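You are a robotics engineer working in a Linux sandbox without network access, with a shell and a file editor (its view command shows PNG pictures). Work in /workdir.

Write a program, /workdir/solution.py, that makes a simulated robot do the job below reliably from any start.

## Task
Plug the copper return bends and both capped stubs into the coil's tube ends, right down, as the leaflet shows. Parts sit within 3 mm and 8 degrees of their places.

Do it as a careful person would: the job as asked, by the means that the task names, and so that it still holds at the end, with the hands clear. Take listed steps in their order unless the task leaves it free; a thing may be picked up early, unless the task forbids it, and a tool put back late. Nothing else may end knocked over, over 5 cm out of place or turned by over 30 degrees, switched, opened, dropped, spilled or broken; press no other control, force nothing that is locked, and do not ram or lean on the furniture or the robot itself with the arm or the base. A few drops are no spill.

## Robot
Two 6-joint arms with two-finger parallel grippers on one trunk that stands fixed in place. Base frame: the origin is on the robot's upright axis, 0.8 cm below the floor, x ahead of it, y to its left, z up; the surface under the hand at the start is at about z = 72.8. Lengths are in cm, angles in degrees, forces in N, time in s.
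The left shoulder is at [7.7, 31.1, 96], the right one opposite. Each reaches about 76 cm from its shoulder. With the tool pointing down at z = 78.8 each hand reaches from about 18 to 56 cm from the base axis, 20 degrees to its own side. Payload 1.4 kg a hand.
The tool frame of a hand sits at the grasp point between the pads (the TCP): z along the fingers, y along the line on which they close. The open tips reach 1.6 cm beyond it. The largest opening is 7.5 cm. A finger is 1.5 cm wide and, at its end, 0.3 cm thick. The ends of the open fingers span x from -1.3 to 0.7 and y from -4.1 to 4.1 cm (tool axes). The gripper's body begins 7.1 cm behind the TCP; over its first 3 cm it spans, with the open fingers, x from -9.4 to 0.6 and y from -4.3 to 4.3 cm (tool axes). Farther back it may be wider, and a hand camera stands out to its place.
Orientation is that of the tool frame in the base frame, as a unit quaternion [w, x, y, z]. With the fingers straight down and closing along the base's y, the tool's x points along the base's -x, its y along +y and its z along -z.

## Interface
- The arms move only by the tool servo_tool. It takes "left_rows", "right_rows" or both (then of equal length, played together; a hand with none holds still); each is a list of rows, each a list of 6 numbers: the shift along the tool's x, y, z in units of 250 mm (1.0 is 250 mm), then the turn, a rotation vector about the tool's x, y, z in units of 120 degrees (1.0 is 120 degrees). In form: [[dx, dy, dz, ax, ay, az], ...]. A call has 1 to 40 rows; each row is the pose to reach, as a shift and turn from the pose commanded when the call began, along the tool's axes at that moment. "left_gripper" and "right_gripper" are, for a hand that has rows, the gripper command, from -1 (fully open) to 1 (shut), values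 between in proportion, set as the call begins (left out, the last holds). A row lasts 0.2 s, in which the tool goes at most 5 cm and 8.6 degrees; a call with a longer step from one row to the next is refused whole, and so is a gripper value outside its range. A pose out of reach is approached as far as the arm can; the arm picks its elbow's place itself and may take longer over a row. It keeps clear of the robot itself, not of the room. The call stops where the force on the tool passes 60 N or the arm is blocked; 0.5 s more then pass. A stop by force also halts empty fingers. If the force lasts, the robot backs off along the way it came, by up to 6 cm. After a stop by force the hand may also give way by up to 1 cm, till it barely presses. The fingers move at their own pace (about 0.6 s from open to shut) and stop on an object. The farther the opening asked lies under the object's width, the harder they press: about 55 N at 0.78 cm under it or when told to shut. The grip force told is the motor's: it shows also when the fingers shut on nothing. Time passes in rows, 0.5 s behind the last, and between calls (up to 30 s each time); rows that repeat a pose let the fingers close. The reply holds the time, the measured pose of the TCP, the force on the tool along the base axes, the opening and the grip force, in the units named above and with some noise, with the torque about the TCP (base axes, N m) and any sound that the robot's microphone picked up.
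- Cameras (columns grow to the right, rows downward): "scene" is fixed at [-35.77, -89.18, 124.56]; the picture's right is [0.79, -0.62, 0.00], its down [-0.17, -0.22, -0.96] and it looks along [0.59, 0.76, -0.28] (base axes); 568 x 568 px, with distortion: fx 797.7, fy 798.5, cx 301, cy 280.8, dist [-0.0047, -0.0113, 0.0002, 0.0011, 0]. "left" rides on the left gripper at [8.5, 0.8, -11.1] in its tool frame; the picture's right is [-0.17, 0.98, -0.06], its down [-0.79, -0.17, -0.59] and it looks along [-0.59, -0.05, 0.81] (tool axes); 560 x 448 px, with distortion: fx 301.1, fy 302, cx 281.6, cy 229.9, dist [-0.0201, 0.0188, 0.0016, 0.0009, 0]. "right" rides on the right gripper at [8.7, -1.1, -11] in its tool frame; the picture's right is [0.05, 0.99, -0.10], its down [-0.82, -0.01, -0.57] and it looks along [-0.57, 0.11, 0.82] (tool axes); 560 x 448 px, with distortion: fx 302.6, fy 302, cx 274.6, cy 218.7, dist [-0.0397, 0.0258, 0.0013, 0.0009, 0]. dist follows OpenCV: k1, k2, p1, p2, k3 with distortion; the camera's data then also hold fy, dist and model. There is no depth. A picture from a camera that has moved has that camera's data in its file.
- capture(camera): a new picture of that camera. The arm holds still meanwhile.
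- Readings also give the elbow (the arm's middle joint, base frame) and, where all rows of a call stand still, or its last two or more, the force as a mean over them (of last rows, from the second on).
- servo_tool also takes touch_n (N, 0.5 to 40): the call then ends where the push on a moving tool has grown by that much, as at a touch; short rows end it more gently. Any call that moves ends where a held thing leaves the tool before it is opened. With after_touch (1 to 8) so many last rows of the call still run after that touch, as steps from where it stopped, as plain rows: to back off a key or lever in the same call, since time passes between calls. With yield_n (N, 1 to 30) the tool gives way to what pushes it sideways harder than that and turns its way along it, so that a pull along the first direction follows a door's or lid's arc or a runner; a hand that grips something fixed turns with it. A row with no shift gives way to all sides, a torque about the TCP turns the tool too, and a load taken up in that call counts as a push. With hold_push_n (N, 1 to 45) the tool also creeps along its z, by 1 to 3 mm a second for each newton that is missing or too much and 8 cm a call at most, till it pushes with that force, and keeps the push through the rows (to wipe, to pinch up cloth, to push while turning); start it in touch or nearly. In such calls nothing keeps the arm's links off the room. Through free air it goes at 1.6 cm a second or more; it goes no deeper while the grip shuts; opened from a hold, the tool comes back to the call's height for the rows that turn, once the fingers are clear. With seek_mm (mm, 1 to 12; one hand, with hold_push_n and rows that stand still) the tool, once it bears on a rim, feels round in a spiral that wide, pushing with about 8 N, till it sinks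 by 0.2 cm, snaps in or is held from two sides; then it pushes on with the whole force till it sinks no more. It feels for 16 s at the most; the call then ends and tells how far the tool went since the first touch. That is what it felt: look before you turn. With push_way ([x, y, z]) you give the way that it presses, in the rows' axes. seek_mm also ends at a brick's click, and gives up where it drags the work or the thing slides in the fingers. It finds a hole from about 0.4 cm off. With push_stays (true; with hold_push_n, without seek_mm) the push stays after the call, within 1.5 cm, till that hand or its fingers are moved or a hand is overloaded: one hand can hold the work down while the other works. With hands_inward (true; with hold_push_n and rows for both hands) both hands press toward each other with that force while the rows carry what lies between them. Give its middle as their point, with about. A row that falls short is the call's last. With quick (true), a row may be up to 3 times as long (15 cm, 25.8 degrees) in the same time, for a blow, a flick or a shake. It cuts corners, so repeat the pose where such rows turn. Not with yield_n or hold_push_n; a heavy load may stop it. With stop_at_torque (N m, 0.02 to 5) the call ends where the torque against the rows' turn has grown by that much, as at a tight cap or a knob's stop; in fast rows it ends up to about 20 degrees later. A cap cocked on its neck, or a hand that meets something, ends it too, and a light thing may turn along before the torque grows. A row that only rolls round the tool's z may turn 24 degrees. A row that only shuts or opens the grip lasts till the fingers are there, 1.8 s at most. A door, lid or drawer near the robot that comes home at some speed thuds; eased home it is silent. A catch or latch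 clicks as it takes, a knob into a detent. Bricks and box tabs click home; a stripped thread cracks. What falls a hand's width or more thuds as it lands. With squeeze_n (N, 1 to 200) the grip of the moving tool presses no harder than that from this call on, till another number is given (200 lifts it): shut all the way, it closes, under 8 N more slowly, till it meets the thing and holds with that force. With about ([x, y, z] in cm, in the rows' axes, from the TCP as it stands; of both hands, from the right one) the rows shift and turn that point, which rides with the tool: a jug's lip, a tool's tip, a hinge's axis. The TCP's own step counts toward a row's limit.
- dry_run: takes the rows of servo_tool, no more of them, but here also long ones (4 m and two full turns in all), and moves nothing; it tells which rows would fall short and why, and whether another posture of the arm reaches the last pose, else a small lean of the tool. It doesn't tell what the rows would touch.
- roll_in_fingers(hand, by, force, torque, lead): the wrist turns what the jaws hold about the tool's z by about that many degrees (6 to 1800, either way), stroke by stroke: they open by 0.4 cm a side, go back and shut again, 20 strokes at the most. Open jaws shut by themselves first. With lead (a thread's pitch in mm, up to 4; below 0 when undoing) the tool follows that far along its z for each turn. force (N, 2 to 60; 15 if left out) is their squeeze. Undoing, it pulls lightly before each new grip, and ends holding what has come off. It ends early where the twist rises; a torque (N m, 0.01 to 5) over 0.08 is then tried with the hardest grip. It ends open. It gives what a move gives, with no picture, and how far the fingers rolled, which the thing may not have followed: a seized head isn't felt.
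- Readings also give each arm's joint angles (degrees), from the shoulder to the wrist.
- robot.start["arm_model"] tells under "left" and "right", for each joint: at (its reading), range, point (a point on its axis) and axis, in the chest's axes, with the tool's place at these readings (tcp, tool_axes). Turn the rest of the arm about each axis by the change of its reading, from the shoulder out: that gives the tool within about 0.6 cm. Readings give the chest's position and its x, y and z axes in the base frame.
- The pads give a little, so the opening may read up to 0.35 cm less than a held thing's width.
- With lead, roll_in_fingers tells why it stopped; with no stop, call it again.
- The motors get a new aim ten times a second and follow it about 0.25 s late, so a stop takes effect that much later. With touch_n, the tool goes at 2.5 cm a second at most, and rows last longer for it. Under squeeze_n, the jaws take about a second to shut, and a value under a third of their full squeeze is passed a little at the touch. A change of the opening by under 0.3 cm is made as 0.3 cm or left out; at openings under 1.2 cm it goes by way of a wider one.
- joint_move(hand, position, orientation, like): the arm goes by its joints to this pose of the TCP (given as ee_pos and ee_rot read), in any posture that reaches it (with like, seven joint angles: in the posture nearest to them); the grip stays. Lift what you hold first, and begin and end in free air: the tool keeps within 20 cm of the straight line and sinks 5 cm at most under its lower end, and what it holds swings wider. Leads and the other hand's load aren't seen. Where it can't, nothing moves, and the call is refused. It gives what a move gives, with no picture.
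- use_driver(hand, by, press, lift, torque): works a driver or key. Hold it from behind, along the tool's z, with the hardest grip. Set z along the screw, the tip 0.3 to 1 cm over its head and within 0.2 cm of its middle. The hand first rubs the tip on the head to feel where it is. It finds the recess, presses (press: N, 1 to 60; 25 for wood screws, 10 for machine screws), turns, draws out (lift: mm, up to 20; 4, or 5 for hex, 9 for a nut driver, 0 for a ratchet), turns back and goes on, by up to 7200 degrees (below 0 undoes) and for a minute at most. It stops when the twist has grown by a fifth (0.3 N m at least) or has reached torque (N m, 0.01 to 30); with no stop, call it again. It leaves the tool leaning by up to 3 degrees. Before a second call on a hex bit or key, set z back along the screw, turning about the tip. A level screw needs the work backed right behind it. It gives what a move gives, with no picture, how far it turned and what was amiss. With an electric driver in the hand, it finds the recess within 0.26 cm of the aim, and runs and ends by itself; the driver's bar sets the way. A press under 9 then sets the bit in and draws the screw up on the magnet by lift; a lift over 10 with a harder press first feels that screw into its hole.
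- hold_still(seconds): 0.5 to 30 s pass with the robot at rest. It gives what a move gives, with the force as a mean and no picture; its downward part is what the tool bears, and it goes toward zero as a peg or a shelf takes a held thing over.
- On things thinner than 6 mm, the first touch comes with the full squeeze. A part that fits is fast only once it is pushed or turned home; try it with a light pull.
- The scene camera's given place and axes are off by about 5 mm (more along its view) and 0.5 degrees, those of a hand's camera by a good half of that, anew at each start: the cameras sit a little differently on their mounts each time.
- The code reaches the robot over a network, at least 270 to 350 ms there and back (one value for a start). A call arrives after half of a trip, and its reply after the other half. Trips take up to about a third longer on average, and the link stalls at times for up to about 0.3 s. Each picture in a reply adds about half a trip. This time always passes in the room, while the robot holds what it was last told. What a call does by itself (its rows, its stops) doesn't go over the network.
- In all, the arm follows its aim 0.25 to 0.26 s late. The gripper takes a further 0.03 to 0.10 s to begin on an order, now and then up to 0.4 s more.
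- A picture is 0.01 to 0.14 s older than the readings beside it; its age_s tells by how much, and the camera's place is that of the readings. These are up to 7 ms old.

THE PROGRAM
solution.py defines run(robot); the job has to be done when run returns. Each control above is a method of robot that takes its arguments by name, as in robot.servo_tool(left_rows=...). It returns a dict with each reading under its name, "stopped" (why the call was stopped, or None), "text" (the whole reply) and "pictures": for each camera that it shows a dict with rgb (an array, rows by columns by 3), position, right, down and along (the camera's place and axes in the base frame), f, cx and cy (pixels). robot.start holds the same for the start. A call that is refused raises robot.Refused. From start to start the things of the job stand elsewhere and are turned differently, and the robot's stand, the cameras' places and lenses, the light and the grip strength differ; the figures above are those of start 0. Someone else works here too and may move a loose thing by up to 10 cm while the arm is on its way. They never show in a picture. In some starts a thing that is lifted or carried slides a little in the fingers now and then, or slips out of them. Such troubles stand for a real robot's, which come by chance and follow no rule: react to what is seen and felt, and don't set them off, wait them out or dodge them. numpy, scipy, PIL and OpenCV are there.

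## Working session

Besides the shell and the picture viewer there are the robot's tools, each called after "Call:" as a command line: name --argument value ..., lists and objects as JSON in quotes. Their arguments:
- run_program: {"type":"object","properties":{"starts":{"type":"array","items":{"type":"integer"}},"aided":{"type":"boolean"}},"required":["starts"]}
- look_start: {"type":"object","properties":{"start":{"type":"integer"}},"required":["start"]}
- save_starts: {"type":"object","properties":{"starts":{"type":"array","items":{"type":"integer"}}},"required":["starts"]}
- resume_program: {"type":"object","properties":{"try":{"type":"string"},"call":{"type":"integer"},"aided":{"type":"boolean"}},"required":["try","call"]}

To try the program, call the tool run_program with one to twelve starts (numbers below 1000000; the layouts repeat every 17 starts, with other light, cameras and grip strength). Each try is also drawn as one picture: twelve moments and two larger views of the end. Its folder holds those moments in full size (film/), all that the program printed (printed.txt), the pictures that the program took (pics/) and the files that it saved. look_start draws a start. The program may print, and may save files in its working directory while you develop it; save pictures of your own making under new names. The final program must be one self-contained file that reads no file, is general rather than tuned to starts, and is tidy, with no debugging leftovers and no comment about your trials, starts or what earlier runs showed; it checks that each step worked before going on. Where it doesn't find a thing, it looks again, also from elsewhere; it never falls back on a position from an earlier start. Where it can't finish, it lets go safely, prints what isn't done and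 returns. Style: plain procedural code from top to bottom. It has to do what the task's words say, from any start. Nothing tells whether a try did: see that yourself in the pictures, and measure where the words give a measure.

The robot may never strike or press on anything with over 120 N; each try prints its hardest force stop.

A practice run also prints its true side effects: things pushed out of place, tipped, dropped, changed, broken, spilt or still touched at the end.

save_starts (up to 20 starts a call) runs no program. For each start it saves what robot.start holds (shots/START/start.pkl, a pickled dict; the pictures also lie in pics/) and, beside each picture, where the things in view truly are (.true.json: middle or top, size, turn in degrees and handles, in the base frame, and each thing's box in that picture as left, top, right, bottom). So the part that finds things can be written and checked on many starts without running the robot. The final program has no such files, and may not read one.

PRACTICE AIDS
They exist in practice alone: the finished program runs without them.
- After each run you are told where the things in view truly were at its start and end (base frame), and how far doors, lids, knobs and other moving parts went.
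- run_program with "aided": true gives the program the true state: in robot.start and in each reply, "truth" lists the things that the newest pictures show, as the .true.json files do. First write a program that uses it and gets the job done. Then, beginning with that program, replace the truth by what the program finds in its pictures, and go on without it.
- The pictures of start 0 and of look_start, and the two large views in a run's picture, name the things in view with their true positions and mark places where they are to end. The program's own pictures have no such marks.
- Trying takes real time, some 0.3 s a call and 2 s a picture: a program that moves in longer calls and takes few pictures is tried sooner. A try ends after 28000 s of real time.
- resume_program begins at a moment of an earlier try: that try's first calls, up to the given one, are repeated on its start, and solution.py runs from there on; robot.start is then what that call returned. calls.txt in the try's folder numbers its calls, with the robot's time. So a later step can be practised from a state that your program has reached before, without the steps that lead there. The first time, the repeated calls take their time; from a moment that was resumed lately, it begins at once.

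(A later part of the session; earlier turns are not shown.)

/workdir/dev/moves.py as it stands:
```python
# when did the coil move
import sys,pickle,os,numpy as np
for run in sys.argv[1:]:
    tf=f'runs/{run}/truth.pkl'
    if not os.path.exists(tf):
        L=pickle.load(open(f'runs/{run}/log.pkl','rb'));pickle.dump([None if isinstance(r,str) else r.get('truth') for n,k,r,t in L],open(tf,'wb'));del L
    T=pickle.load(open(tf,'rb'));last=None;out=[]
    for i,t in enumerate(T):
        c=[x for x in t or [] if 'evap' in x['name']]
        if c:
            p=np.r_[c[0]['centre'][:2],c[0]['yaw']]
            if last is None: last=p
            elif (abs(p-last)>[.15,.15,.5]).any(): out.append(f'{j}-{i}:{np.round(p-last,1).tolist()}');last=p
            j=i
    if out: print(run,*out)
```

```bash
cd /workdir && cat src/c_motion.py src/d_survey.py
```

```text
# ---------------------------------------------------------------- keeping clear

def placed_balls(pose, balls):
    return np.c_[carry(pose, balls[:, :3]), balls[:, 3]]


def hand_balls(opening):
    fingers = FINGER_BALLS + [0, opening / 2, 0, 0]
    return np.vstack([fingers, fingers * [1, -1, 1, 1], BODY_BALLS])


def link_balls(arm, joints):
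    """Balls that fill the arm from its foot to the wrist."""
    points, errors = forward(arm, joints)[2], arm["errors"]
    points = np.vstack([points[:1], np.linspace(*points[1:3], 6)[:-1], np.linspace(*points[2:4], 5), points[4:]])
    return np.c_[(points - errors[:3]) @ spin(np.radians(errors[3:6])) / errors[6], np.full(len(points), 4.5)]


def shoulder(arm):
    return link_balls(arm, arm["joints"])[0, :3]


def thing_balls(things):
    return np.vstack([placed_balls(thing["pose"], SHAPES[thing["kind"]]["balls"][::2]) for thing in things])


def load_balls(arm):
    """The hand with what it holds, in the tool's frame."""
    return np.vstack([hand_balls(arm["opening"])] + ([thing_balls([arm["held"]])] if arm["held"] else []))


def all_but(job, part=None):
    return [thing for thing in job["loose"] + job["seated"] if thing is not part]


def open_seats(job):
    return [seat for seat in job["seats"] if not any(seat is taken for taken in job["seated"])]


def on_coil(part):
    return part["pose"][2, 3] > -4


def obstacles(job, arm, but=None):
    """Balls that fill the tube ends, the parts and the other arm."""
    other = arm["partner"]
    return np.vstack([thing_balls([CUPS] + all_but(job, but)),
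                      placed_balls(tool_pose(other), load_balls(other)[::2]) + [0, 0, 0, 1.5],
                      link_balls(other, other["joints"]) + [0, 0, 0, 1.5]])


def free_space(arm, balls, others):
    """Each ball's distance from the bench, the coil, the leaflet, the tools behind, the robot's stand and others."""
    points, (x, y, z) = balls[:, :3], balls[:, :3].T
    outside = np.maximum(BOXES[:, 0] - points[:, None], points[:, None] - BOXES[:, 1])
    base = carry(to_base(arm["errors"], np.eye(4)), points * arm["errors"][6])
    return np.min([(norm(np.maximum(outside, 0), axis=2) + np.minimum(outside.max(2), 0)).min(1), z - BENCH,
                   np.max([(5.7 + 0.5 * (z - BENCH) - x) * 0.89, y - 10, -36 - y, z - BENCH - 27], 0),
                   np.maximum(8 - x, z - BENCH - 4), np.max([2.5 - x, y + 36, z - BENCH - 3.5], 0),
                   np.minimum(np.maximum(base[:, 0] - 15, base[:, 2] - 90), base[:, 0] - 5),
                   (cdist(points, others[:, :3]) - others[:, 3]).min(1)], 0) - balls[:, 3]


def link_room(arm, joints, hand, others):
    """How far the forearm is from all things, and the hand's balls from the upper arm."""
    links = link_balls(arm, joints)
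    return min(free_space(arm, links[7:], others).min(), (cdist(links[:5, :3], hand[:, :3]) - hand[:, 3]).min() - 4.5)


def clearance(arm, joints, others):
    """How far the arm is from all things and, when it carries a part, from leaving the bench."""
    tool = tool_at(arm, joints)
    hand = placed_balls(tool, load_balls(arm))
    return min(free_space(arm, hand, others).min(), link_room(arm, joints, hand, others),
               tool[0, 3] - BENCH_EDGE if arm["held"] else np.inf)


def sweep(arm, start, goal, step):
    """Evenly spaced joint angles after start up to goal; no part of the hand goes much over step between two."""
    poses = [forward(arm, joints)[0] for joints in np.linspace(start, goal, 7)]
    longest = 6 * max(max(norm(d[:3]), 24 * norm(d[3:])) for d in map(gap, poses[1:], poses))
    return list(np.linspace(start, goal, int(longest / step) + 2)[1:])


def passable(arm, start, goal, others):
    """Whether the way between two postures keeps clear; near its ends it may be as tight as they are."""
    ends = [(tool_at(arm, q)[:3, 3], clearance(arm, q, others) - 0.3) for q in (start, goal)]
    for joints in sweep(arm, start, goal, 1.8)[:-1]:
        place = tool_at(arm, joints)[:3, 3]
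        if clearance(arm, joints, others) < min([2.0] + [room + 0.08 * norm(place - end) for end, room in ends]):
            return False
    return True


def way_points(arm, start, goal):
    """Postures worth trying on the way: above both ends, and scattered between them."""
    found = [start + share * (goal - start) + RANDOM.normal([0, -0.25, -0.1, 0.1, 0, 0], 0.3)
             for share in RANDOM.uniform(-0.1, 1.1, 60)]
    for joints, height, pull in product((start, goal), (4, 10, 17, 23), (0, 4, 9, -4)):
        pose = tool_at(arm, joints)
        inward = unit((shoulder(arm) - pose[:3, 3]) * [1, 1, 0])
        found.append(reach(arm, moved(pose, inward * pull + [0, 0, height]), joints))
    return [joints for joints in found if joints is not None and leeway(arm, joints) > 5]


def route(arm, goal, others):
    """The shortest chain of postures found that leads clear of everything to the goal; None if there is none."""
    stops = [arm["joints"], goal]
    if passable(arm, *stops, others):
        return stops
    stops += [joints for joints in way_points(arm, *stops) if clearance(arm, joints, others) > 2.3]
    places = np.array(stops) * [5, 5, 4, 2, 2, 1]
    lengths, tried = cdist(places, places) + 0.5, set()
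    while len(tried) < 400:
        chain, onward = [0], dijkstra(lengths, indices=1, return_predecessors=True)[1]
        if onward[0] < 0:
            break
        while chain[-1] != 1:
            chain.append(onward[chain[-1]])
        for a, b in set(zip(chain, chain[1:])) - tried:
            tried.add((a, b))
            if not passable(arm, stops[a], stops[b], others):
                lengths[a, b] = lengths[b, a] = 0
                break
        else:
            return [stops[i] for i in chain]
    return None


# ---------------------------------------------------------------- moving

def send(arm, commands, opening=None):
    """Sends joint commands as rows; gives why the call ended early, if it did."""
    side, origin = arm["side"], inv(forward(arm, arm["command"])[0])
    order = {side + "_rows": [(gap(origin @ forward(arm, c)[0], np.eye(4)) / ROW_UNITS).tolist() for c in commands]}
    if opening is not None:
        order[side + "_gripper"] = float(np.clip(1 - opening / 3.75, -1, 1))
    try:
        reply = arm["robot"].servo_tool(quick=True, **order)
    except arm["robot"].Refused as refusal:
        raise Setback(f"a move was refused: {refusal}")
    arm["command"] = commands[-1]
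    note_reply(arm, reply)
    note_reply(arm["partner"], reply)
    return reply["stopped"] or ("out of reach" if "out of reach" in reply["text"] else None)


def anchor(arm):
    """Makes the commanded pose known again by a joint move to where the tool is."""
    pose = forward(arm, arm["joints"])[0]
    arm["command"], arm["adrift"] = arm["joints"], False
    try:
        note_reply(arm, arm["robot"].joint_move(
            hand=arm["side"], position=pose[:3, 3].tolist(), like=np.degrees(np.insert(arm["joints"], 2, 0)).tolist(),
            orientation=np.roll(Rotation.from_matrix(pose[:3, :3]).as_quat(), 1).tolist()))
    except arm["robot"].Refused:
        arm["adrift"] = True


def play(arm, commands, opening=None):
    """Plays joint commands and sees that they ran and that a held part is still there."""
    trouble = send(arm, sweep(arm, arm["command"], commands[0], 9) + commands[1:], opening)
    if trouble:
        anchor(arm["partner"])
        anchor(arm)
    if arm["held"] and arm["opening"] < 0.45:
        arm["held"] = None
        raise Setback("the part slipped out of the fingers")
    return not trouble


def follow(arm, path, opening=None, rest=2):
    """Leads the joints along a path, with each command ahead by what the joint's friction holds back."""
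    commands, before, last, way = [], arm["joints"], arm["joints"], np.zeros(6)
    for joints in path:
        going = np.abs(joints - last) > np.radians(0.12)
        way, last = np.where(going, np.sign(joints - last), way), np.where(going, joints, last)
        commands.append(joints + way * np.where(way > 0, *arm["friction"]))
    commands += commands[-1:] * rest
    if not all(play(arm, commands[first:first + 36], opening) for first in range(0, len(commands), 36)):
        return False
    if np.abs(arm["joints"] - path[-1]).max() > 0.15:
        relax(arm)
        return False
    lag = np.clip((arm["command"] - arm["joints"]) * way, 0.4 * FRICTION, 1.8 * FRICTION)
    telling = np.array([way > 0, way < 0]) & ((arm["joints"] - before) * way > np.radians(0.8))
    arm["friction"] += 0.4 * (rest == 2) * telling * (lag - arm["friction"])
    return True


def travel(arm, goal, others, opening=None):
    """Goes to a posture round all obstacles."""
    if opening is not None and abs(opening - arm["opening"]) > 0.3:
        play(arm, [arm["command"]] * 3, opening)
    for _ in range(2):
        chain = None if goal is None else route(arm, goal, others)
        if chain is None:
            raise Setback("there is no clear way")
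        path = []
        for a, b in zip(chain, chain[1:]):
            stretch = sweep(arm, a, b, 3.0)
            path += [(a + stretch[0]) / 2] + stretch[:-1] + [b - (b - a) / len(stretch) / 3, b]
        arrived = follow(arm, path, rest=3)
        if arm["adrift"]:
            anchor(arm["partner"])
            anchor(arm)
        if arrived:
            return
    raise Setback("the arm was held up")


def line(arm, pose, step):
    """Joint angles along the straight way to a pose."""
    start, path, way = tool_at(arm, arm["joints"]), [arm["joints"]], gap(pose, tool_pose(arm))
    for share in np.linspace(0, 1, int(max(norm(way[:3]), 15 * norm(way[3:])) / step) + 2)[1:]:
        path.append(reach(arm, moved(start, share * way), path[-1], 2.0))
        if path[-1] is None:
            raise Setback("a pose is out of reach")
    return path[1:]


def glide(arm, pose, opening=None):
    if not follow(arm, line(arm, pose, 0.6), opening):
        raise Setback("the arm was held up")


def point_jacobian(arm, point):
    """How a point given in the tool's frame shifts, and how the tool turns, with each joint."""
    jacobian = coil_jacobian(arm, arm["joints"])
    jacobian[:3] += np.cross(jacobian[3:].T, tool_pose(arm)[:3, :3] @ point).T
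    return jacobian


def trim(arm, rider, goal, weight, enough, flicks):
    """Brings a frame that rides on the tool to its goal by flicks of the joints that overcome friction by a hair."""
    for _ in range(flicks):
        jacobian = point_jacobian(arm, rider[:3, 3])
        slope, miss = weight @ jacobian, weight @ gap(goal, tool_pose(arm) @ rider)
        change = solve(slope.T @ slope + np.diag(RELUCTANCE) + 0.02 * np.outer(jacobian[2], jacobian[2]), slope.T @ miss)
        change = np.clip(change, -0.04, 0.04) * (norm(slope, axis=0) * np.abs(change) > enough / 2.5)
        if norm(slope @ change) < enough:
            return
        calm, way, far = arm["joints"], np.sign(change), np.abs(change) > np.radians(0.7)
        last = calm + far * (change + way * np.where(way > 0, *arm["friction"]))
        flick = np.where(far, last, calm + 2.6 * change + way * np.where(way > 0, *arm["stiction"]))
        play(arm, [calm, flick] + [last] * (1 + far.any()))
        say("    trim", np.degrees(change), np.degrees(arm["joints"] - calm))
        short = np.clip(2 * (calm + change - arm["joints"]) * way, -0.005, 0.005) * ~far
        arm["stiction"] = np.clip(arm["stiction"] + short * [way > 0, way < 0], 0.6 * FRICTION, 2.8 * FRICTION)


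def bow(arm, angle, rows=1):
    """Lowers the tool by the shoulder alone; what it meets on the way is only touched."""
    shares = [*np.linspace(0, 1, rows + 1)[1:], 1]
    play(arm, [arm["joints"] + np.eye(6)[1] * (share * angle + arm["friction"][0, 1]) for share in shares])


def push(arm, point, force):
    """Presses straight down at a point of the tool's frame, by winding each soft joint up for its torque."""
    torques = point_jacobian(arm, point)[2] / 100 * -force
    command = line(arm, raised(tool_pose(arm), -0.2), 1)[-1] + torques / STIFFNESS
    play(arm, [(command + arm["command"]) / 2] + [command] * 3)


def relax(arm):
    play(arm, [(arm["joints"] + arm["command"]) / 2, arm["joints"]])


# ---------------------------------------------------------------- looking round

def park(job, arm):
    goal = inverse(arm, frame(turn("z", 25 * arm["sign"]) @ turn("y", -10) @ DOWN, (30, 46 * arm["sign"], 100)))
    if norm(goal - arm["joints"]) > 0.2:
        travel(arm, goal, obstacles(job, arm))


def look_at(job, arm, aim, twist, slope, distance, swing=0, keep_off=np.zeros((0, 4))):
    """A picture of a place, taken as nearly as can be with the given twist, slope off the vertical and distance."""
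    others, away = np.vstack([obstacles(job, arm), keep_off + [0, 0, 0, 1.5]]), aim - shoulder(arm)
    heading, other, opened = np.degrees(np.arctan2(away[1], away[0])) + swing, arm["partner"], dict(arm, opening=7.5)
    screen = np.vstack([placed_balls(tool_pose(other), hand_balls(other["opening"])), keep_off, keep_off[-1:] * [1, 1, 1, 2]])
    screen = screen[norm(screen[:, :3] - aim, axis=1) > 3.5]
    changes = product(range(-32, 33, 8), (0, -25, 25, -50, 50), (0, -15, 15, -30, 30), (0, 3, 6, 10))
    for more, twisted, swung, farther in sorted(changes, key=lambda c: np.abs(c) @ [1, 0.4, 0.8, 2.5]):
        line_of_sight = turn("z", heading + swung) @ turn("y", -min(slope + more, 80))
        rotation = line_of_sight @ turn("z", twist + twisted) @ DOWN @ turn("y", 22)
        eye = aim + line_of_sight[:, 2] * (distance + farther)
        if (cdist(np.linspace(aim, eye, 30), screen[:, :3]) < screen[:, 3] + 0.6).any():
            continue
        joints = reach(arm, frame(rotation, eye - rotation @ arm["mount"][:3, 3]), margin=7.0)
        if joints is not None and clearance(opened, joints, others) > 2.5 and not hidden(eye, np.array([aim]))[0]:
            travel(arm, joints, others)
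            if arm["opening"] < 7.2 and not arm["held"]:
                play(arm, [arm["command"]] * 3, 7.5)
            return snap(arm)
    return None


def learn(arm, seen):
    """Adds a sighting of the coil to the arm's calibration and drops any that disagrees with the rest."""
    arm["sightings"].append(seen)
    misses = calibrate(arm)
    if misses.max() > 4:
        say("drop", arm["side"], seen["share"], seen["count"], misses.argmax(), len(misses), misses.max())
        del arm["sightings"][misses.argmax()]
        calibrate(arm)
    if not arm["partner"]["sightings"]:
        arm["partner"]["errors"][:7] = arm["errors"][:7]


def find_coil(job, arm, view):
    """Finds the coil in a picture although the arm's errors are not well known yet, and learns from it."""
    guess, sure = search_coil(view), len(arm["sightings"]) >= 3
    found = [sight_coil(arm, view, job["seated"])] if sure else []
    if guess is not None:
        offset = view["camera"] @ inv(guess)
        whole = sample(1 - view["hand"], project(view, guess, HOLES[[0, 15]] * 1.22)).min() > 0.5
        if not whole and not arm["sightings"]:      # the pattern may be a pitch off, so it only serves to aim better
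            arm["errors"][:2] = to_base(arm["errors"], offset)[:2, 3]
            return False
        if sure or not whole:
            steps = np.vstack([HOLES - HOLES[3], HOLES - HOLES[11]])
            guess = moved(guess, steps[norm(steps - offset[:3, 3], axis=1).argmin()])
        found.append(sight_coil(arm, view, job["seated"], guess))
    if any(found):
        learn(arm, max(filter(None, found), key=lambda seen: seen["share"]))
    return any(found)


def measure_arm(job, arm):
    """Looks at the coil from several sides to learn where it is and how the arm and its camera are off."""
    park(job, arm["partner"])
    arm["sightings"] = []
    for x, y in ((0, 3), (0, 4), (0, 15), (0, 2), (8, 5), (0, 6), (-6, -10), (0, 0)):
        views = [look_at(job, arm, (x, y * arm["sign"], 1), 20 * arm["sign"], 44 + x, 33)]
        if views[0] and find_coil(job, arm, views[0]):
            break
    else:
        raise Setback("the coil was not found")
    for y, twist, slope, distance in COIL_VIEWS:
        view = look_at(job, arm, (0, y * arm["sign"], 0.1), twist * arm["sign"], slope, distance)
        if view:
            find_coil(job, arm, view)
            views.append(view)
    if len(arm["sightings"]) < 5:
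        raise Setback("the coil was not seen well enough")
    sight_fingers(arm, views)
    calibrate(arm)
    say("errors", arm["side"], len(arm["sightings"]), arm["errors"], arm["fingers_seen"], gap(arm["mount"], arm["told_mount"])[:3])


def check_arm(job, arm):
    """Measures an arm that has not been measured yet, or that no longer finds the coil where it was."""
    if len(arm["sightings"]) < 5:
        return measure_arm(job, arm)
    park(job, arm["partner"])
    for y, twist, slope, distance in COIL_VIEWS[:3]:
        view = look_at(job, arm, (0, y * arm["sign"], 0.1), twist * arm["sign"], slope, distance)
        if view and sight_coil(arm, view, all_but(job)) and norm(arm["fix"][:3]) < 0.8:
            return
    measure_arm(job, arm)


def scan(job, arm, looks):
    """Pictures of places on the arm's own side; the coil, where it shows, refines the arm's calibration."""
    views, sign = [], arm["sign"]
    for x, y, twist, slope, swing in looks + RANDOM.normal(0, [0.5, 0.5, 4, 2, 4], np.shape(looks)):
        view = look_at(job, arm, (x, y * sign, -11), twist * sign, slope, 27, swing * sign)
        seen = view and sight_coil(arm, view, job["seated"])
        if seen and seen["count"] > 120:
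            learn(arm, seen)
        views += [view] if view else []
    for view in views:
        view["camera"] = tool_at(arm, view["joints"], view["play"]) @ camera_mount(arm)
        say(view.update(side=arm["side"]))
    return views
```

```bash
cd /workdir && cat src/e_parts.py src/f_plan.py
```

```text
# ---------------------------------------------------------------- finding the loose parts

def evidence(views, points):
    """How coppery, yellow and blue each point looks in the pictures that show it."""
    total, shown = np.zeros(points.shape), np.full(points.shape[:-1], 0.5)
    for view in views:
        tones = np.clip((view["tones"] - np.float32([0.6, 0.45, 0.15])) * 2.5, 0, 1)
        tones = cv2.GaussianBlur(cv2.morphologyEx(tones, cv2.MORPH_CLOSE, np.ones((5, 5), np.uint8)), (0, 0), 2)
        pixels = project(view, view["camera"], points)
        visible = sample(1 - view["hand"], pixels) > 0.5
        visible[visible] = ~hidden(view["camera"][:3, 3], points[visible])
        total[visible] += sample(tones, pixels[visible])
        shown += visible
    return total / shown[..., None]


def probes(kind, rest):
    """Points in and round a part, each with a colour and with how much that colour there speaks for the part."""
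    if kind == "bend":
        inside, around = ([(0, radius * np.cos(a), LEG + radius * np.sin(a)) for a in np.radians(angles)]
                          for radius, angles in ((PITCH / 2, (90, 8, 35, 62, 118, 145, 172)), (3.6, (0, 35, 145, 180))))
        inside += [(0, y, 0.45) for y in (-PITCH / 2, PITCH / 2) if rest[2, 2] < 0.5]
        return np.array([(*p, COPPER, 1 / len(inside)) for p in inside] + [(*p, COPPER, -0.17) for p in around])
    cap = PROFILES[kind][-1][4]
    return np.array([(0, 0, 6.3, cap, 0.7)] + [(0, 0, z, COPPER, 0.15) for z in (1.8, 2.8, 3.8)] +
                    [(*point, cap, -0.1) for point in ring(np.array([0, 0, 6.3]), [0, 0, 1], 1.9, 6)[0]])


def resting(kind, rotation):
    return frame(rotation, (0, 0, -(SHAPES[kind]["hulls"] @ rotation[2]).min()))


def rests(kind):
    """The poses in which a part may stand or lie on the level 0, flat or across an edge."""
    leans = [(0, 0), (0, 90), (14, 0), (0, 78), (0, 102), (12, 90), (-12, 90)] if kind == "bend" else [(0, 0), (0, 85)]
    return [resting(kind, turn("z", yaw) @ turn("x", x) @ turn("y", y)) for x, y in leans
            for yaw in range(0, 360 if x or y else 180 if kind == "bend" else 1, 12)]


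def oddness(pose):
    """A small penalty for standing on top of a rack, for lying and for leaning."""
    return 0.05 * (pose[2, 3] > RACK - 0.2) + 0.03 * (pose[2, 2] < 0.5) + 0.05 * (np.abs(pose[2, :3]).max() < 0.995)


def guess_parts(views):
    """Kinds and poses of parts that the colours suggest, the likeliest first."""
    cell, guesses = 0.3, []
    grid = np.stack(np.meshgrid(*map(np.arange, (-21, -48, BENCH), (10, 48, RACK + 7), [cell] * 3), indexing="ij"), -1)
    colours = np.pad(evidence(views, grid), [(0, 20), (0, 20), (0, 20), (0, 0)])
    for kind in GRIP_HEIGHT:
        for rest, level in product(rests(kind), LEVELS):
            probe = probes(kind, rest)
            pose, colour = moved(rest, [*-carry(rest, probe[0, :3])[:2], level]), np.int32(probe[:, 3])
            x, y, z = np.int32(np.round((carry(pose, probe[:, :3]) - [0, 0, BENCH]) / cell)).T
            i, j = np.nonzero((colours[:-20, :-20, z[0], colour[0]] > 0.4) & (grid[:, :, 0, 0] > BENCH_EDGE))
            scores = colours[i[:, None] + x, j[:, None] + y, z, colour] @ probe[:, 4] - oddness(pose)
            guesses += [(scores[k], kind, moved(pose, [*grid[i[k], j[k], 0, :2], 0]))
                        for k in np.flatnonzero(scores > 0.33)]
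    return sorted(guesses, key=lambda guess: -guess[0])


def ground(points, boxes, margin):
    inside = (points[:, None, :2] > boxes[:, 0, :2] - margin) & (points[:, None, :2] < boxes[:, 1, :2] + margin)
    return np.where(inside.all(2), boxes[:, 1, 2], BENCH).max(1)


def unrest(kind, pose):
    """How far a part in this pose would float or be sunk.  Upright parts stand in the racks' holes, on the board."""
    own, boxes = SHAPES[kind]["hulls"].reshape(-1, 3), BOXES[2:4 if pose[2, 2] > 0.5 else None]
    points = carry(pose, own)
    gaps = points[:, 2] - ground(points, boxes, 0.35)
    return max(0, gaps[own[:, 1] > 0].min(), gaps[own[:, 1] < 0].min(), (ground(points, boxes, -0.45) - points[:, 2]).max())


def fit_resting(views, kind, pose, things):
    """Fits a part without changing its lean and sets it on the ground; gives its pose and a mark."""
    pose = sight_part(views, kind, pose, spread(0.4, (0.02, 0.02, 5)), things, slack=2.5)[0]
    drops = np.array(LEVELS) - carry(pose, SHAPES[kind]["hulls"])[..., 2].min()
    cost, drop = min((0.2 * abs(drop) + 0.19 * unrest(kind, raised(pose, drop)), drop) for drop in drops)
    pose, share = sight_part(views, kind, raised(pose, drop), spread((0.3, 0.3, 0.002), (0.02, 0.02, 4)), things, slack=2.5)
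    return pose, share - 0.7 * cost - oddness(pose)


def find_parts(views, known):
    """The parts that the pictures show besides the known ones."""
    tried, fitted, found = np.full((1, 3), 99.0), [], []
    for score, kind, pose in guess_parts(views):
        middle = carry(pose, [0, 0, 1.2 if kind == "bend" else 6.3])
        apart = norm(tried - middle, axis=1)
        if len(tried) < 160 and apart.min() > 0.65 and (apart < 2.5).sum() < 5:
            tried = np.vstack([tried, middle])
            showing = [view for view in views if len(silhouette(view, kind, inv(pose) @ view["camera"], 0)[0]) >= 16]
            pose, mark = fit_resting(showing, kind, pose, known) if len(showing) > 1 else (pose, 0)
            say("guess", kind, score, carry(pose, [0, 0, 1.85]), mark)
            if mark > 0.55:
                fitted.append((mark + 0.6 * score + (kind != "bend"), kind, pose, showing))
    for score, kind, pose, showing in sorted(fitted, key=lambda entry: -entry[0]):
        things = known + found
        own, taken = (np.array([cover(view, some) for view in showing]) for some in ([dict(kind=kind, pose=pose)], things))
        if (own * taken).sum() < 0.4 * own.sum():
            leans = [(0, 0), (14, 0), (-14, 0)] if pose[2, 2] > 0.5 else [(0, 0), (0, 12), (0, -12)]
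            trials = [pose @ frame(place=(0, 0, LEG)) @ frame(turn("x", x) @ turn("y", y)) @ frame(place=(0, 0, -LEG))
                      for x, y in leans[:3 if kind == "bend" else 1]]
            pose, mark = max((fit_resting(showing, kind, trial, things) for trial in trials), key=lambda fit: fit[1])
            found.append(dict(kind=kind, pose=pose, doubt=30 * max(0, 0.7 - mark), share=mark))
    return found


def missing(things, kind):
    """How many parts of a kind the job needs beyond these."""
    return sum(step[0] == kind for step in STEPS) - sum(thing["kind"] == kind for thing in things)


# ---------------------------------------------------------------- choosing parts and grips

def make_grip(kind, pitch, inset, cost, roll=0, along=0):
    """The tool's pose in the part's frame.

    The tool is pitched about its closing line, rolled about the tube and led along the arc by these angles;
    the part lies by inset behind the fingertips.
    """
    rotation, centre = turn("y", roll) @ turn("z", 90) @ DOWN @ turn("y", -pitch), frame(place=(0, 0, LEG))
    contact = FINGER[2] * [1, 0, 1] - inset * np.array([0.55, 0, 0.83])
    pose = centre @ frame(turn("x", along)) @ inv(centre) @ frame(rotation, [0, 0, GRIP_HEIGHT[kind]] - rotation @ contact)
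    return dict(pose=pose, cost=cost, name=(roll, pitch, along, round(inset, 1)))


def bend_grips():
    grips = []
    for pitch, sign in product(range(-18, 58, 15), (1, -1)):
        slant, cost = np.cos(np.radians(pitch - 33)), ((pitch - 12) / 30) ** 2
        grips += [make_grip("bend", pitch, (1.35 - roll / 160) / slant, cost + roll / 25, sign * roll)
                  for roll in (0, 24, 36, 48, 60, 75)[sign < 0:]]
        grips += [make_grip("bend", pitch, depth / slant, cost + extra + abs(along) / 50, sign * roll, along)
                  for roll, depth, extra in ((90, 0.5, 4), (79, 0.35, 5)) for along in (0, 22, -22, 44, -44, 62, -62)]
    return grips


GRIPS = dict(bend=bend_grips(), **{kind: [make_grip(kind, pitch, 1.45 if pitch < 70 else 0.85, ((pitch - 16) / 30) ** 2)
                                          for pitch in range(-8, 100, 8)] for kind in PROFILES})


def alike(kind, pose):
    """The poses in which a part looks the same."""
    return [pose @ frame(turn("z", angle)) for angle in range(0, 360, 180 if kind == "bend" else 15)]


def seat_of(step):
    kind, holes = step
    along = HOLES[holes[0]] - HOLES[holes[-1]]
    return dict(kind=kind, holes=holes, pose=frame(turn("z", np.degrees(np.arctan2(-along[0], along[1]))),
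                                                   HOLES[list(holes)].mean(0) - [0, 0, SEAT]))


def strain(arm, tool, kind, others, lift, give=0.0):
    """How tight it is to hold a part with the tool there, to draw back from it and to lift it; inf if impossible."""
    if tool[2, 2] > 0.1 + give:
        return np.inf
    balls, room, postures = hand_balls(WIDTH[kind] + GAPE), np.inf, [None]
    for distance in (0, 1.5, 4):
        free = free_space(arm, placed_balls(backed(tool, distance), balls), others)
        room = min(room, (free + 0.2 + give - 0.075 * norm(balls[:, :3], axis=1)).min())
        if room < 0:
            return np.inf
    for pose in (tool, backed(tool, 4), raised(tool, lift)):
        postures.append(reach(arm, pose, postures[-1], 6 - 10 * give))
        if postures[-1] is None or link_room(arm, postures[-1], placed_balls(pose, balls), others) < 0.8:
            return np.inf
    inward = max(0, postures[1][0] * arm["axes"][0, 2] * -arm["sign"])
    return 0.35 / (room + 0.15) + 25 / min(leeway(arm, joints) for joints in postures[1:]) + inward ** 2


def holds(arm, thing, others, lift):
    """For each grip on a part: its strain, and which of the part's like poses suits it best."""
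    kind, poses = thing["kind"], alike(thing["kind"], thing["pose"])
    table = np.array([[strain(arm, pose @ grip["pose"], kind, others, lift) for pose in poses] for grip in GRIPS[kind]])
    return table.min(1), [poses[i] for i in table.argmin(1)]


def pick_holds(job, part):
    if "holds" not in part:
        part["holds"] = [holds(arm, part, thing_balls([CUPS] + all_but(job, part)), LIFT) for arm in job["arms"]]
    return np.array([strains for strains, _ in part["holds"]]) + [grip["cost"] for grip in GRIPS[part["kind"]]]


def seat_holds(job, seat):
    if "holds" not in seat:
        earlier = job["seats"][:STEPS.index((seat["kind"], seat["holes"]))]
        seat["holds"] = [holds(arm, seat, thing_balls([CUPS] + earlier + job["seated"]), HOVER) for arm in job["arms"]]
    return np.array([strains for strains, _ in seat["holds"]])


def choose(job, chance):
    """The arm, the part, its like pose and the grip for the next seat, such that the later seats get parts too.

    Some chance varies the choice.  Also tells whether that grip serves at the seat or has to be changed on the way.
    """
    kind = open_seats(job)[0]["kind"]
    parts = [part for part in job["loose"] if part["kind"] == kind]
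    parts = list(filter(on_coil, parts)) or parts
    if not parts:
        raise Setback("no part for the next place was found")
    picks = np.array([pick_holds(job, part) + part["doubt"] for part in parts])
    picks += chance * RANDOM.random(picks.shape)
    seats = np.array([seat_holds(job, seat) for seat in open_seats(job) if seat["kind"] == kind])
    costs = picks + np.minimum(seats, 60)[:, None]
    best = np.minimum(costs.min((2, 3)), 100)
    best[0] += 1000 * (best[0] == 100)
    rows, columns = linear_sum_assignment(best[:len(parts)])
    if best[0, columns[0]] > 100:
        raise Setback("no part can be gripped")
    side, grip = np.unravel_index(costs[0, columns[0]].argmin(), seats[0].shape)
    part = parts[columns[0]]
    say("PLAN", len(job["seated"]), kind, job["arms"][side]["side"], part["pose"][:3, 3].round(), round(part["pose"][2, 2], 1), GRIPS[kind][grip]["name"], picks[columns[0], side, grip] - GRIPS[kind][grip]["cost"], seats[0, side, grip])
    return job["arms"][side], part, part["holds"][side][1][grip], GRIPS[kind][grip]["pose"], seats[0, side, grip] < 60
```

```bash
cd /workdir && cat src/g_handle.py src/h_run.py; cat dev/devlog.py; cat dev/n.sh dev/w.sh dev/sq dev/ed.py
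```

```text
# ---------------------------------------------------------------- picking up and putting down

def set_loose(job, parts, changed):
    """Replaces the list of loose parts; the grips on those near the change have to be thought over."""
    job["loose"] = parts
    for part in parts:
        if norm(gap(part["pose"], changed["pose"])[:3]) < 14:
            part.pop("holds", None)


def held_pose(arm):
    return tool_pose(arm) @ arm["held"]["pose"]


def let_go(arm, kind):
    """Takes the load off the arm, opens the fingers a little and draws them back."""
    arm["held"] = None
    play(arm, [arm["joints"]] * 3, WIDTH[kind] + GAPE)
    glide(arm, backed(tool_pose(arm), 4))


def pick(job, arm, part, pose, grip):
    """Takes a part, looking at it again and again on the way in."""
    park(job, arm["partner"])
    kind, others = part["kind"], obstacles(job, arm)
    for distance in (10, 4, 1.8, 0):
        goal = reach(arm, backed(pose @ grip, distance), margin=3.0)
        if distance < 4:
            glide(arm, backed(pose @ grip, distance))
        elif distance == 4 or (goal is not None and clearance(dict(arm, opening=3.5), goal, others) > 2):
            travel(arm, goal, others, WIDTH[kind] + GAPE)
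        else:
            continue
        doubt = spread((0.4, 0.4, 0.05), (0.3, 0.3, 4)) if distance > 3 else spread((0.2, 0.2, 0.04), (0.2, 0.2, 1))
        view = snap(arm)
        seen, share = sight_part([view], kind, pose, doubt, all_but(job, part), 6 if distance > 3 else 1)
        say("part", distance, deg(gap(seen, pose))[[0, 1, 2, 5]], share, "tool", deg(gap(inv(backed(seen @ grip, distance)) @ tool_pose(arm), np.eye(4))), keep("pick", kind, [view], seen))
        if share > 0.45:
            pose = seen
        elif distance > 3:
            raise Setback("a part is not where it was seen")
    if pose[2, 2] > 0.5 or on_coil(part):
        axes = block_diag(*[(pose @ grip)[:3, :3].T] * 2)
        trim(arm, np.eye(4), pose @ grip, np.diag([0.6, 1, 0.3, 1, 1, 2]) @ axes, 0.14, 3)
    else:
        bow(arm, TOUCH)
    relax(arm)
    play(arm, [arm["command"]] * 4, 0)
    say("grip", arm["opening"], deg(gap(inv(pose @ grip) @ tool_pose(arm), np.eye(4))))
    if abs(arm["opening"] - WIDTH[kind]) > 0.5:
        let_go(arm, kind)
        raise Setback("a grip missed its part")
    set_loose(job, [other for other in job["loose"] if other is not part], part)
    arm["held"] = dict(kind=kind, pose=inv(grip))
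    glide(arm, raised(tool_pose(arm), LIFT))


def spare_place(job, arm):
    """A free pose on the board for the held part, at best one from which it can be taken straight to its seat."""
    kind, others, options = arm["held"]["kind"], obstacles(job, arm), []
    steady = [pose for pose in rests(kind) if oddness(raised(pose, BOARD)) < 0.04]
    for trial in range(2500):
        if trial < 1000:
            like = alike(kind, steady[RANDOM.integers(len(steady)) * (kind == "bend" or trial % 2)])
            pose = like[RANDOM.integers(len(like))]
        elif len(options) < 3:          # the hand cannot set it down flat, so it may tip over the last bit
            tool = turn("z", RANDOM.uniform(0, 360)) @ turn("y", RANDOM.uniform(-30, 30)) @ DOWN
            pose = raised(resting(kind, tool @ arm["held"]["pose"][:3, :3]), trial / 1000 - 1)
        else:
            break
        part = dict(kind=kind, pose=moved(pose, [*RANDOM.uniform((-13, -16), (-7, 16)), BOARD]), doubt=0)
        balls = thing_balls([part])
        if cdist(balls[:, :3], others[:, :3]).min() > 3 and -13 < balls[:, 0].min() and balls[:, 0].max() < -6.5:
            cost = strain(arm, part["pose"] @ inv(arm["held"]["pose"]), kind, others, LIFT, 0.3)
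            options += [(cost + 100 * oddness(part["pose"]), part)] * bool(cost < np.inf)
    if not options:
        raise Setback("there is no place to put the part down")
    seat = seat_holds(job, open_seats(job)[0])
    options = sorted(options, key=lambda option: option[0])[:40:4]
    return min(options, key=lambda option: option[0] + min(60, (pick_holds(job, option[1]) + seat).min()))[1]


def lift_off(arm):
    """Takes the held part straight up from the tube ends, if it is down there."""
    x, y, z = held_pose(arm)[:3, 3]
    if abs(x) < 5 and abs(y) < 17 and z < HOVER - SEAT - 1:
        glide(arm, raised(tool_pose(arm), HOVER - SEAT - z))


def put_down(job, arm):
    park(job, arm["partner"])
    lift_off(arm)
    part = spare_place(job, arm)
    tool = part["pose"] @ inv(arm["held"]["pose"])
    say("PUT", part["pose"][:3, 3], part["pose"][2, 2])
    travel(arm, reach(arm, raised(tool, LIFT), margin=3.0), obstacles(job, arm))
    glide(arm, raised(tool, 0.15))
    bow(arm, TOUCH)
    relax(arm)
    set_loose(job, job["loose"] + [part], part)
    let_go(arm, part["kind"])


# ---------------------------------------------------------------- plugging in

def two_views(job, things):
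    """A picture from each hand, located by the tube ends in it."""
    views = [snap(arm) for arm in job["arms"]]
    for arm, view in zip(job["arms"], views):
        masked = dict(view, hand=with_partner(arm, view))
        seen = sight_coil(arm, masked, things)
        view["camera"], view["seen"] = masked["camera"], seen and (round(float(seen["share"]), 2), seen["count"])
    return [dict(view, hand=with_partner(arm, view)) for arm, view in zip(job["arms"], views)]


def sight_held(job, arm, anew=False):
    """Measures how the part sits in the fingers, anew or from how it sat before; tells whether it was made out."""
    kind, seated, axes = arm["held"]["kind"], job["seated"], block_diag(*[tool_pose(arm)[:3, :3]] * 2)
    views = two_views(job, seated + [dict(kind=kind, pose=held_pose(arm))])
    doubt = axes @ spread((0.5, 0.2, 0.5), (5, 10, 5)) @ axes.T if anew else spread(0.1, 1.5)
    pose, share = sight_part(views, kind, held_pose(arm), doubt, seated, 24 if anew else 1)
    if anew and share < 0.7:
        pose, share = sight_part(views, kind, pose, spread(0.8, 30), seated, 80)
    say("held", deg(gap(pose, held_pose(arm))), share, [v["seen"] for v in views], keep("held", kind, views, pose))
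    if share > 0.55:
        arm["held"]["pose"] = inv(tool_pose(arm)) @ pose
    return share > 0.55


def seat_for(job, arm, seat):
    """That like pose of the seat which suits the grip as it is now; once over the seat, one that is little turned."""
    others, poses, now = thing_balls([CUPS] + all_but(job)), alike(seat["kind"], seat["pose"]), held_pose(arm)
    costs = [strain(arm, pose @ inv(arm["held"]["pose"]), seat["kind"], others, HOVER, 0.3)
             + 8 * norm(gap(pose, now)[3:]) * (now[2, 3] > 0) for pose in poses]
    if min(costs) == np.inf:
        raise Setback("the part sits badly in the fingers")
    return poses[np.argmin(costs)]


def hover(job, arm, seat):
    """Holds the part over its seat and measures it there, helped by the other hand's camera; gives its goal."""
    goal, measured = seat_for(job, arm, seat), False
    for slope, swing in ((68, 0), (60, 20), (60, -20), (45, 30), (45, -30)):
        off = gap(held_pose(arm), raised(goal, HOVER))
        if norm(off[:3]) > 2.5 or norm(off[3:]) > 0.2:
            park(job, arm["partner"])
            travel(arm, reach(arm, raised(goal, HOVER) @ inv(arm["held"]["pose"]), margin=2.5), obstacles(job, arm))
        elif measured:
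            return goal
        hand = placed_balls(goal @ inv(arm["held"]["pose"]), hand_balls(3))
        view = look_at(job, arm["partner"], goal[:3, 3] + [0, 0, 3], 0, slope, 25, swing, hand)
        measured = view and sight_held(job, arm, anew=True)
        goal = seat_for(job, arm, seat)
    raise Setback("the held part could not be measured")


def align(job, arm, goal):
    """Sets the part's ends on the line along which the shoulder will lower them onto the goal."""
    for _ in range(4):
        sight_held(job, arm)
        rider = arm["held"]["pose"]
        x, y, z = point_jacobian(arm, rider[:3, 3])[:3, 1]
        weight = block_diag([[1, 0, -x / z], [0, 1, -y / z]], [0, 0, PITCH / 2 * (arm["held"]["kind"] == "bend")])
        say("  off", weight @ gap(held_pose(arm), goal), deg(gap(held_pose(arm), goal))[2:5])
        if norm(weight @ gap(goal, held_pose(arm))) < 0.09:
            return
        trim(arm, rider, goal, weight, 0.055, 5)


def is_home(pose, goal, tolerance):
    off = gap(pose, goal)
    return off[2] < tolerance and norm(off[:2]) < 0.5 and pose[2, 2] > np.cos(np.radians(9))


def insert(job, arm, goal, nudge):
    """Lowers the part onto the tube ends and pushes it home; tells whether it went in."""
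    glide(arm, raised(goal, SEAT + 0.9) @ inv(arm["held"]["pose"]))
    align(job, arm, moved(goal, [*nudge, SEAT]))
    bow(arm, (held_pose(arm)[2, 3] + 0.9) / -coil_jacobian(arm, arm["joints"])[2, 1], 5)
    for force in (0, 8, 14, 21):
        if force:
            push(arm, carry(arm["held"]["pose"], [0, 0, APEX]), force)
            relax(arm)
        sight_held(job, arm)
        off = gap(held_pose(arm), goal)
        say("  push", force, deg(off), true_off(arm, goal))
        if norm(off[:2]) > 0.7 or (off[2] > SEAT - 0.3 and (force or norm(off[:2]) > 0.25)):
            return False
        if force and off[2] < 0.18:
            break
    return True


def check_seat(job, seat, views):
    """Sees whether a part sits right down in its seat; if not, that seat is open again."""
    things = [other for other in job["seated"] if other is not seat]
    share = sight_part(views, seat["kind"], seat["pose"], spread(0.01, 0.5), things, slack=0.05)[1]
    pose, best = sight_part(views, seat["kind"], seat["pose"], spread(0.4, 8), things, 12)
    say("  check", share, best, deg(gap(pose, seat["pose"])), true_off(job["arms"][0], seat["pose"], seat["kind"]), keep("check", seat["kind"], views, pose))
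    if best < 0.5 or (share < best - 0.1 and not is_home(pose, seat["pose"], 0.3)):
        job["seated"] = things
        job["loose"] += [dict(kind=seat["kind"], pose=pose, doubt=0)] * bool(best > 0.5)
        raise Setback("a part does not sit in its place")


def plug(job, arm, seat):
    for nudge in ((0, 0), (0, 0), (0.16, 0), (-0.16, 0), (0, 0.16), (0, -0.16)):
        if insert(job, arm, hover(job, arm, seat), nudge):
            break
        lift_off(arm)
    else:
        raise Setback("the part would not go in")
    job["seated"].append(seat)
    let_go(arm, seat["kind"])
    check_seat(job, seat, two_views(job, job["seated"]))


# ---------------------------------------------------------------- the job

def survey(job):
    """Finds all loose parts anew, looking farther afield while some are missing."""
    job["loose"] = [part for part in job["loose"] if on_coil(part)]
    views, kept = [], job["loose"]
    for looks in (SIDE_VIEWS, WIDER_VIEWS):
        for arm in job["arms"]:
            check_arm(job, arm)
            views += scan(job, arm, looks)
        found = []
        for _ in range(2):
            found += find_parts(views, job["seated"] + kept + found)
            job["loose"] = kept + found
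            say("FOUND", *[(p["kind"][0], p["pose"][:3, 3].round(1).tolist(), round(float(p["pose"][2, 2]), 2), round(float(p["share"]), 2)) for p in found], keep_survey(job, views))
            if all(missing(all_but(job), kind) <= 0 for kind in GRIPS):
                return


def inspect(job):
    """Looks over the finished coil, from each end with the hand of that side."""
    for arm in job["arms"]:
        park(job, arm)
    for arm in job["arms"]:
        look_at(job, arm, (0, 3 * arm["sign"], 2), 0, 58, 32)
    views = two_views(job, job["seated"])
    for seat in job["seats"]:
        if sum(len(silhouette(view, seat["kind"], inv(seat["pose"]) @ view["camera"], 0)[0]) for view in views) > 50:
            check_seat(job, seat, views)


def work(job, chance):
    """Goes on with the job from whatever state it is in."""
    for arm in job["arms"]:
        if arm["held"]:
            put_down(job, arm)
    if open_seats(job):
        survey(job)
    for _ in range(2 * len(STEPS)):
        if not open_seats(job):
            return inspect(job)
        arm, part, pose, grip, direct = choose(job, chance)
        pick(job, arm, part, pose, grip)
        if direct:
            plug(job, arm, open_seats(job)[0])
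            chance = 0
        else:
            put_down(job, arm)
    raise Setback("no grip was found that serves at the seat")


def finish(job):
    """Sets down what is still held and takes the hands clear."""
    for arm in sorted(job["arms"], key=lambda arm: not arm["held"]):
        for action in (put_down, park):
            try:
                if arm["held"] or action is park:
                    action(job, arm)
            except Setback as trouble:
                print(f"The {arm['side']} hand is not clear: {trouble}.")


def run(robot):
    left, right = make_arm(robot, "left"), make_arm(robot, "right")
    left["partner"], right["partner"] = right, left
    job = dict(arms=[left, right], loose=[], seated=[], seats=[seat_of(step) for step in STEPS])
    setbacks = []
    while len(setbacks) < 16 and setbacks.count(len(job["seated"])) < 6:
        try:
            work(job, 2 * max(0, setbacks.count(len(job["seated"])) - 0.5))
            break
        except Setback as trouble:
            print(f"Setback with {len(job['seated'])} parts in: {trouble}.")
            say("SETBACK", trouble)
            setbacks.append(len(job["seated"]))
    finish(job)
    for seat in open_seats(job):
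        print(f"Not done: {NAMES[seat['kind']]} in tube ends {seat['holes']}.")
    print(f"{len(job['seated'])} of {len(STEPS)} parts are in place.")


# ---- dev logging
import pickle, time, traceback, zlib
np.set_printoptions(precision=2, suppress=True, linewidth=200)
LOG, NOTE, TRUTH = [], [], {}
KEPT = []
def say(*a):
    a = [x for x in a if x is not None]
    if not a or a[0] == 'guess': return
    NOTE.append(f'[{len(LOG)-1}] ' + ' '.join('%.2f' % x if isinstance(x, float) else str(x) for x in a))
class Spy:
    def __init__(s, robot):
        s.r, s.start, s.Refused = robot, robot.start, robot.Refused
        LOG.append(('start', {}, robot.start, 0)); s.truth = robot.start.get('truth')
    def __getattr__(s, name):
        def call(**k):
            t = time.time()
            try: r = getattr(s.r, name)(**k)
            except s.Refused as e:
                LOG.append((name, k, str(e), 0)); say('REFUSED', name, e); raise
            LOG.append((name, k, r, time.time() - t))
            s.truth = r.get('truth') or s.truth
            extra = [l for l in r['text'].split('\n') if not l.startswith(('left_', 'right_', 'time', 'chest', 'left joints', 'right joints', 'stop'))]
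            if name != 'capture' and (r.get('stopped') or extra): say('TEXT', r.get('stopped'), extra)
            return r
        return call
_run = run
def run(robot):
    t = time.time(); c = time.process_time()
    try: _run(Spy(robot))
    except Exception: print(traceback.format_exc()[-900:])
    finally:
        pickle.dump(KEPT, open('kept.pkl', 'wb')); pickle.dump([(n, k, r if isinstance(r, str) or n in ('start', 'capture') else dict(r, pictures={}), t) for n, k, r, t in LOG], open('log.pkl', 'wb')); open('note.txt', 'w').write('\n'.join(NOTE) + '\n')
        print('calls', len(LOG), 'real', int(time.time() - t), 'cpu', int(time.process_time() - c))
def deg(g): return np.r_[g[:3],np.degrees(g[3:])]
def slim(v): return {k:v[k] for k in v if k not in('light','tones','hand')}
def tru(robot,name,near=None):
    T=[t for t in robot.truth if name in t['name']]
    if near is not None and T: T=[min(T,key=lambda t:norm(np.array(t['centre'])-near))]
    return T
def keep(tag,kind,views,pose): KEPT.append((len(LOG)-1,tag,kind,[dict(slim(v),hand=np.packbits(v['hand']>0)) for v in views],pose))
def keep_survey(job,views):
    TRUTH['n']=TRUTH.get('n',-1)+1
    pickle.dump(([(v['side'],slim(v)) for v in views],{a['side']:{k:a[k] for k in a if k not in('robot','partner')} for a in job['arms']}),open('views%s.pkl'%(TRUTH['n'] or ''),'wb'))
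def true_off(arm,goal,kind=None):
    rb=arm['robot'];kind=kind or arm['held']['kind']
    if not rb.truth or not tru(rb,'evap'): return None
    c=tru(rb,'evap')[0];sc=c['size'][0]/32.75;C=frame(turn('z',c['yaw']+90),np.r_[c['centre'][:2],c['foot_top_z'][1]]);mid=carry(goal,[0,0,1.85 if kind=='bend' else 3.47])
    t=tru(rb,kind,carry(C,sc*mid))
    return t and 'TRUE %s %s'%(carry(inv(C),t[0]['centre'])/sc-mid,t[0]['tilt'])
#!/bin/bash
cut -c1-220 runs/$1/note.txt | sed 's/  */ /g; s/\[ /[/g; s/ \]/]/g; s/\b0\././g' | grep -v "TEXT None \['stops"
#!/bin/bash
# w.sh RUN from to [pattern-to-drop]
dev/n.sh $1 | awk -F'[][]' -v a=$2 -v b=$3 '$2>=a && $2<=b' | grep -v "trim\|errors${4:+\\|$4}" | dev/sq | cut -c1-150
#!/bin/bash
sed 's/  */ /g; s/\[ /[/g; s/ \]/]/g; s/\b0\././g; s/np.float64//g'
def sub(f,*pairs):
    s=open('/workdir/src/'+f).read()
    for a,b in pairs:
        if isinstance(a,tuple):
            i=s.index(a[0]);a=s[i:s.index(a[1],i) if a[1] else None]
        assert s.count(a)==1,(s.count(a),a)
        s=s.replace(a,b)
    open('/workdir/src/'+f,'w').write(s)
```

```bash
cd /workdir; ls runs; df -h /workdir | tail -1
```

```text
002_start1
003_start1
005_start1
005_start14
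005_start7
006_start1
007_start4
007_start5
008_start4
009_start1
009_start17
009_start7
010_start1
010_start17
010_start7
011_start17
011_start5
011_start7
012_start0
012_start10
012_start11
012_start12
012_start13
012_start14
012_start2
012_start3
012_start4
012_start6
012_start8
012_start9
013_start1
013_start14
013_start15
013_start16
013_start5
013_start7
014_start10
014_start14
014_start4
014_start7
015_start0
015_start10
015_start11
015_start12
015_start13
015_start14
015_start16
015_start3
015_start5
015_start6
015_start8
015_start9
/dev/vda        252G  9.6G   72G  12% /
```

```bash
cd /workdir && for d in runs/015_*; do echo "== $d $(tail -1 $d/printed.txt)"; grep -h "SETBACK\|REFUSED" $d/note.txt | cut -c1-160; done; python3 dev/moves.py 015_start0 015_start10 015_start11 015_start5 015_start13 015_start16 015_start9 2>&1 | tail -30
```

```text
== runs/015_start0 calls 574 real 1568 cpu 224
[286] SETBACK a part does not sit in its place
[376] SETBACK the part sits badly in the fingers
[474] SETBACK a grip missed its part
[520] SETBACK the part sits badly in the fingers
[523] SETBACK the part slipped out of the fingers
[572] SETBACK a grip missed its part
== runs/015_start10 calls 672 real 1619 cpu 189
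[119] SETBACK the part sits badly in the fingers
[179] SETBACK the part sits badly in the fingers
[407] SETBACK a part does not sit in its place
== runs/015_start11 calls 597 real 1455 cpu 150
[307] SETBACK there is no clear way
[313] SETBACK the arm was held up
[319] SETBACK the arm was held up
== runs/015_start12 calls 474 real 1152 cpu 91
== runs/015_start13 calls 442 real 1096 cpu 91
== runs/015_start14 calls 462 real 1153 cpu 88
== runs/015_start16 calls 448 real 1147 cpu 91
== runs/015_start3 calls 549 real 1430 cpu 122
[382] SETBACK the part sits badly in the fingers
== runs/015_start5 calls 669 real 1700 cpu 142
[233] SETBACK the held part could not be measured
== runs/015_start6 calls 452 real 1148 cpu 98
== runs/015_start8 calls 454 real 1125 cpu 100
== runs/015_start9 calls 687 real 1571 cpu 175
[129] SETBACK the part sits badly in the fingers
[133] SETBACK the part slipped out of the fingers
[415] SETBACK the part sits badly in the fingers
[462] SETBACK a part is not where it was seen
[511] SETBACK a grip missed its part
015_start0 333-334:[-1.0, 0.6, 0.0] 334-335:[-1.3, 0.9, 1.0]
015_start10 453-454:[0.0, -0.5, 4.0]
015_start11 78-79:[-0.7, 0.2, 1.0] 120-121:[-0.7, 0.3, 1.0]
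015_start5 81-82:[0.2, 0.0, 0.0] 82-83:[-0.3, 0.0, 0.0] 200-201:[-0.4, 0.0, 1.0] 201-202:[-0.3, 0.0, 1.0]
```

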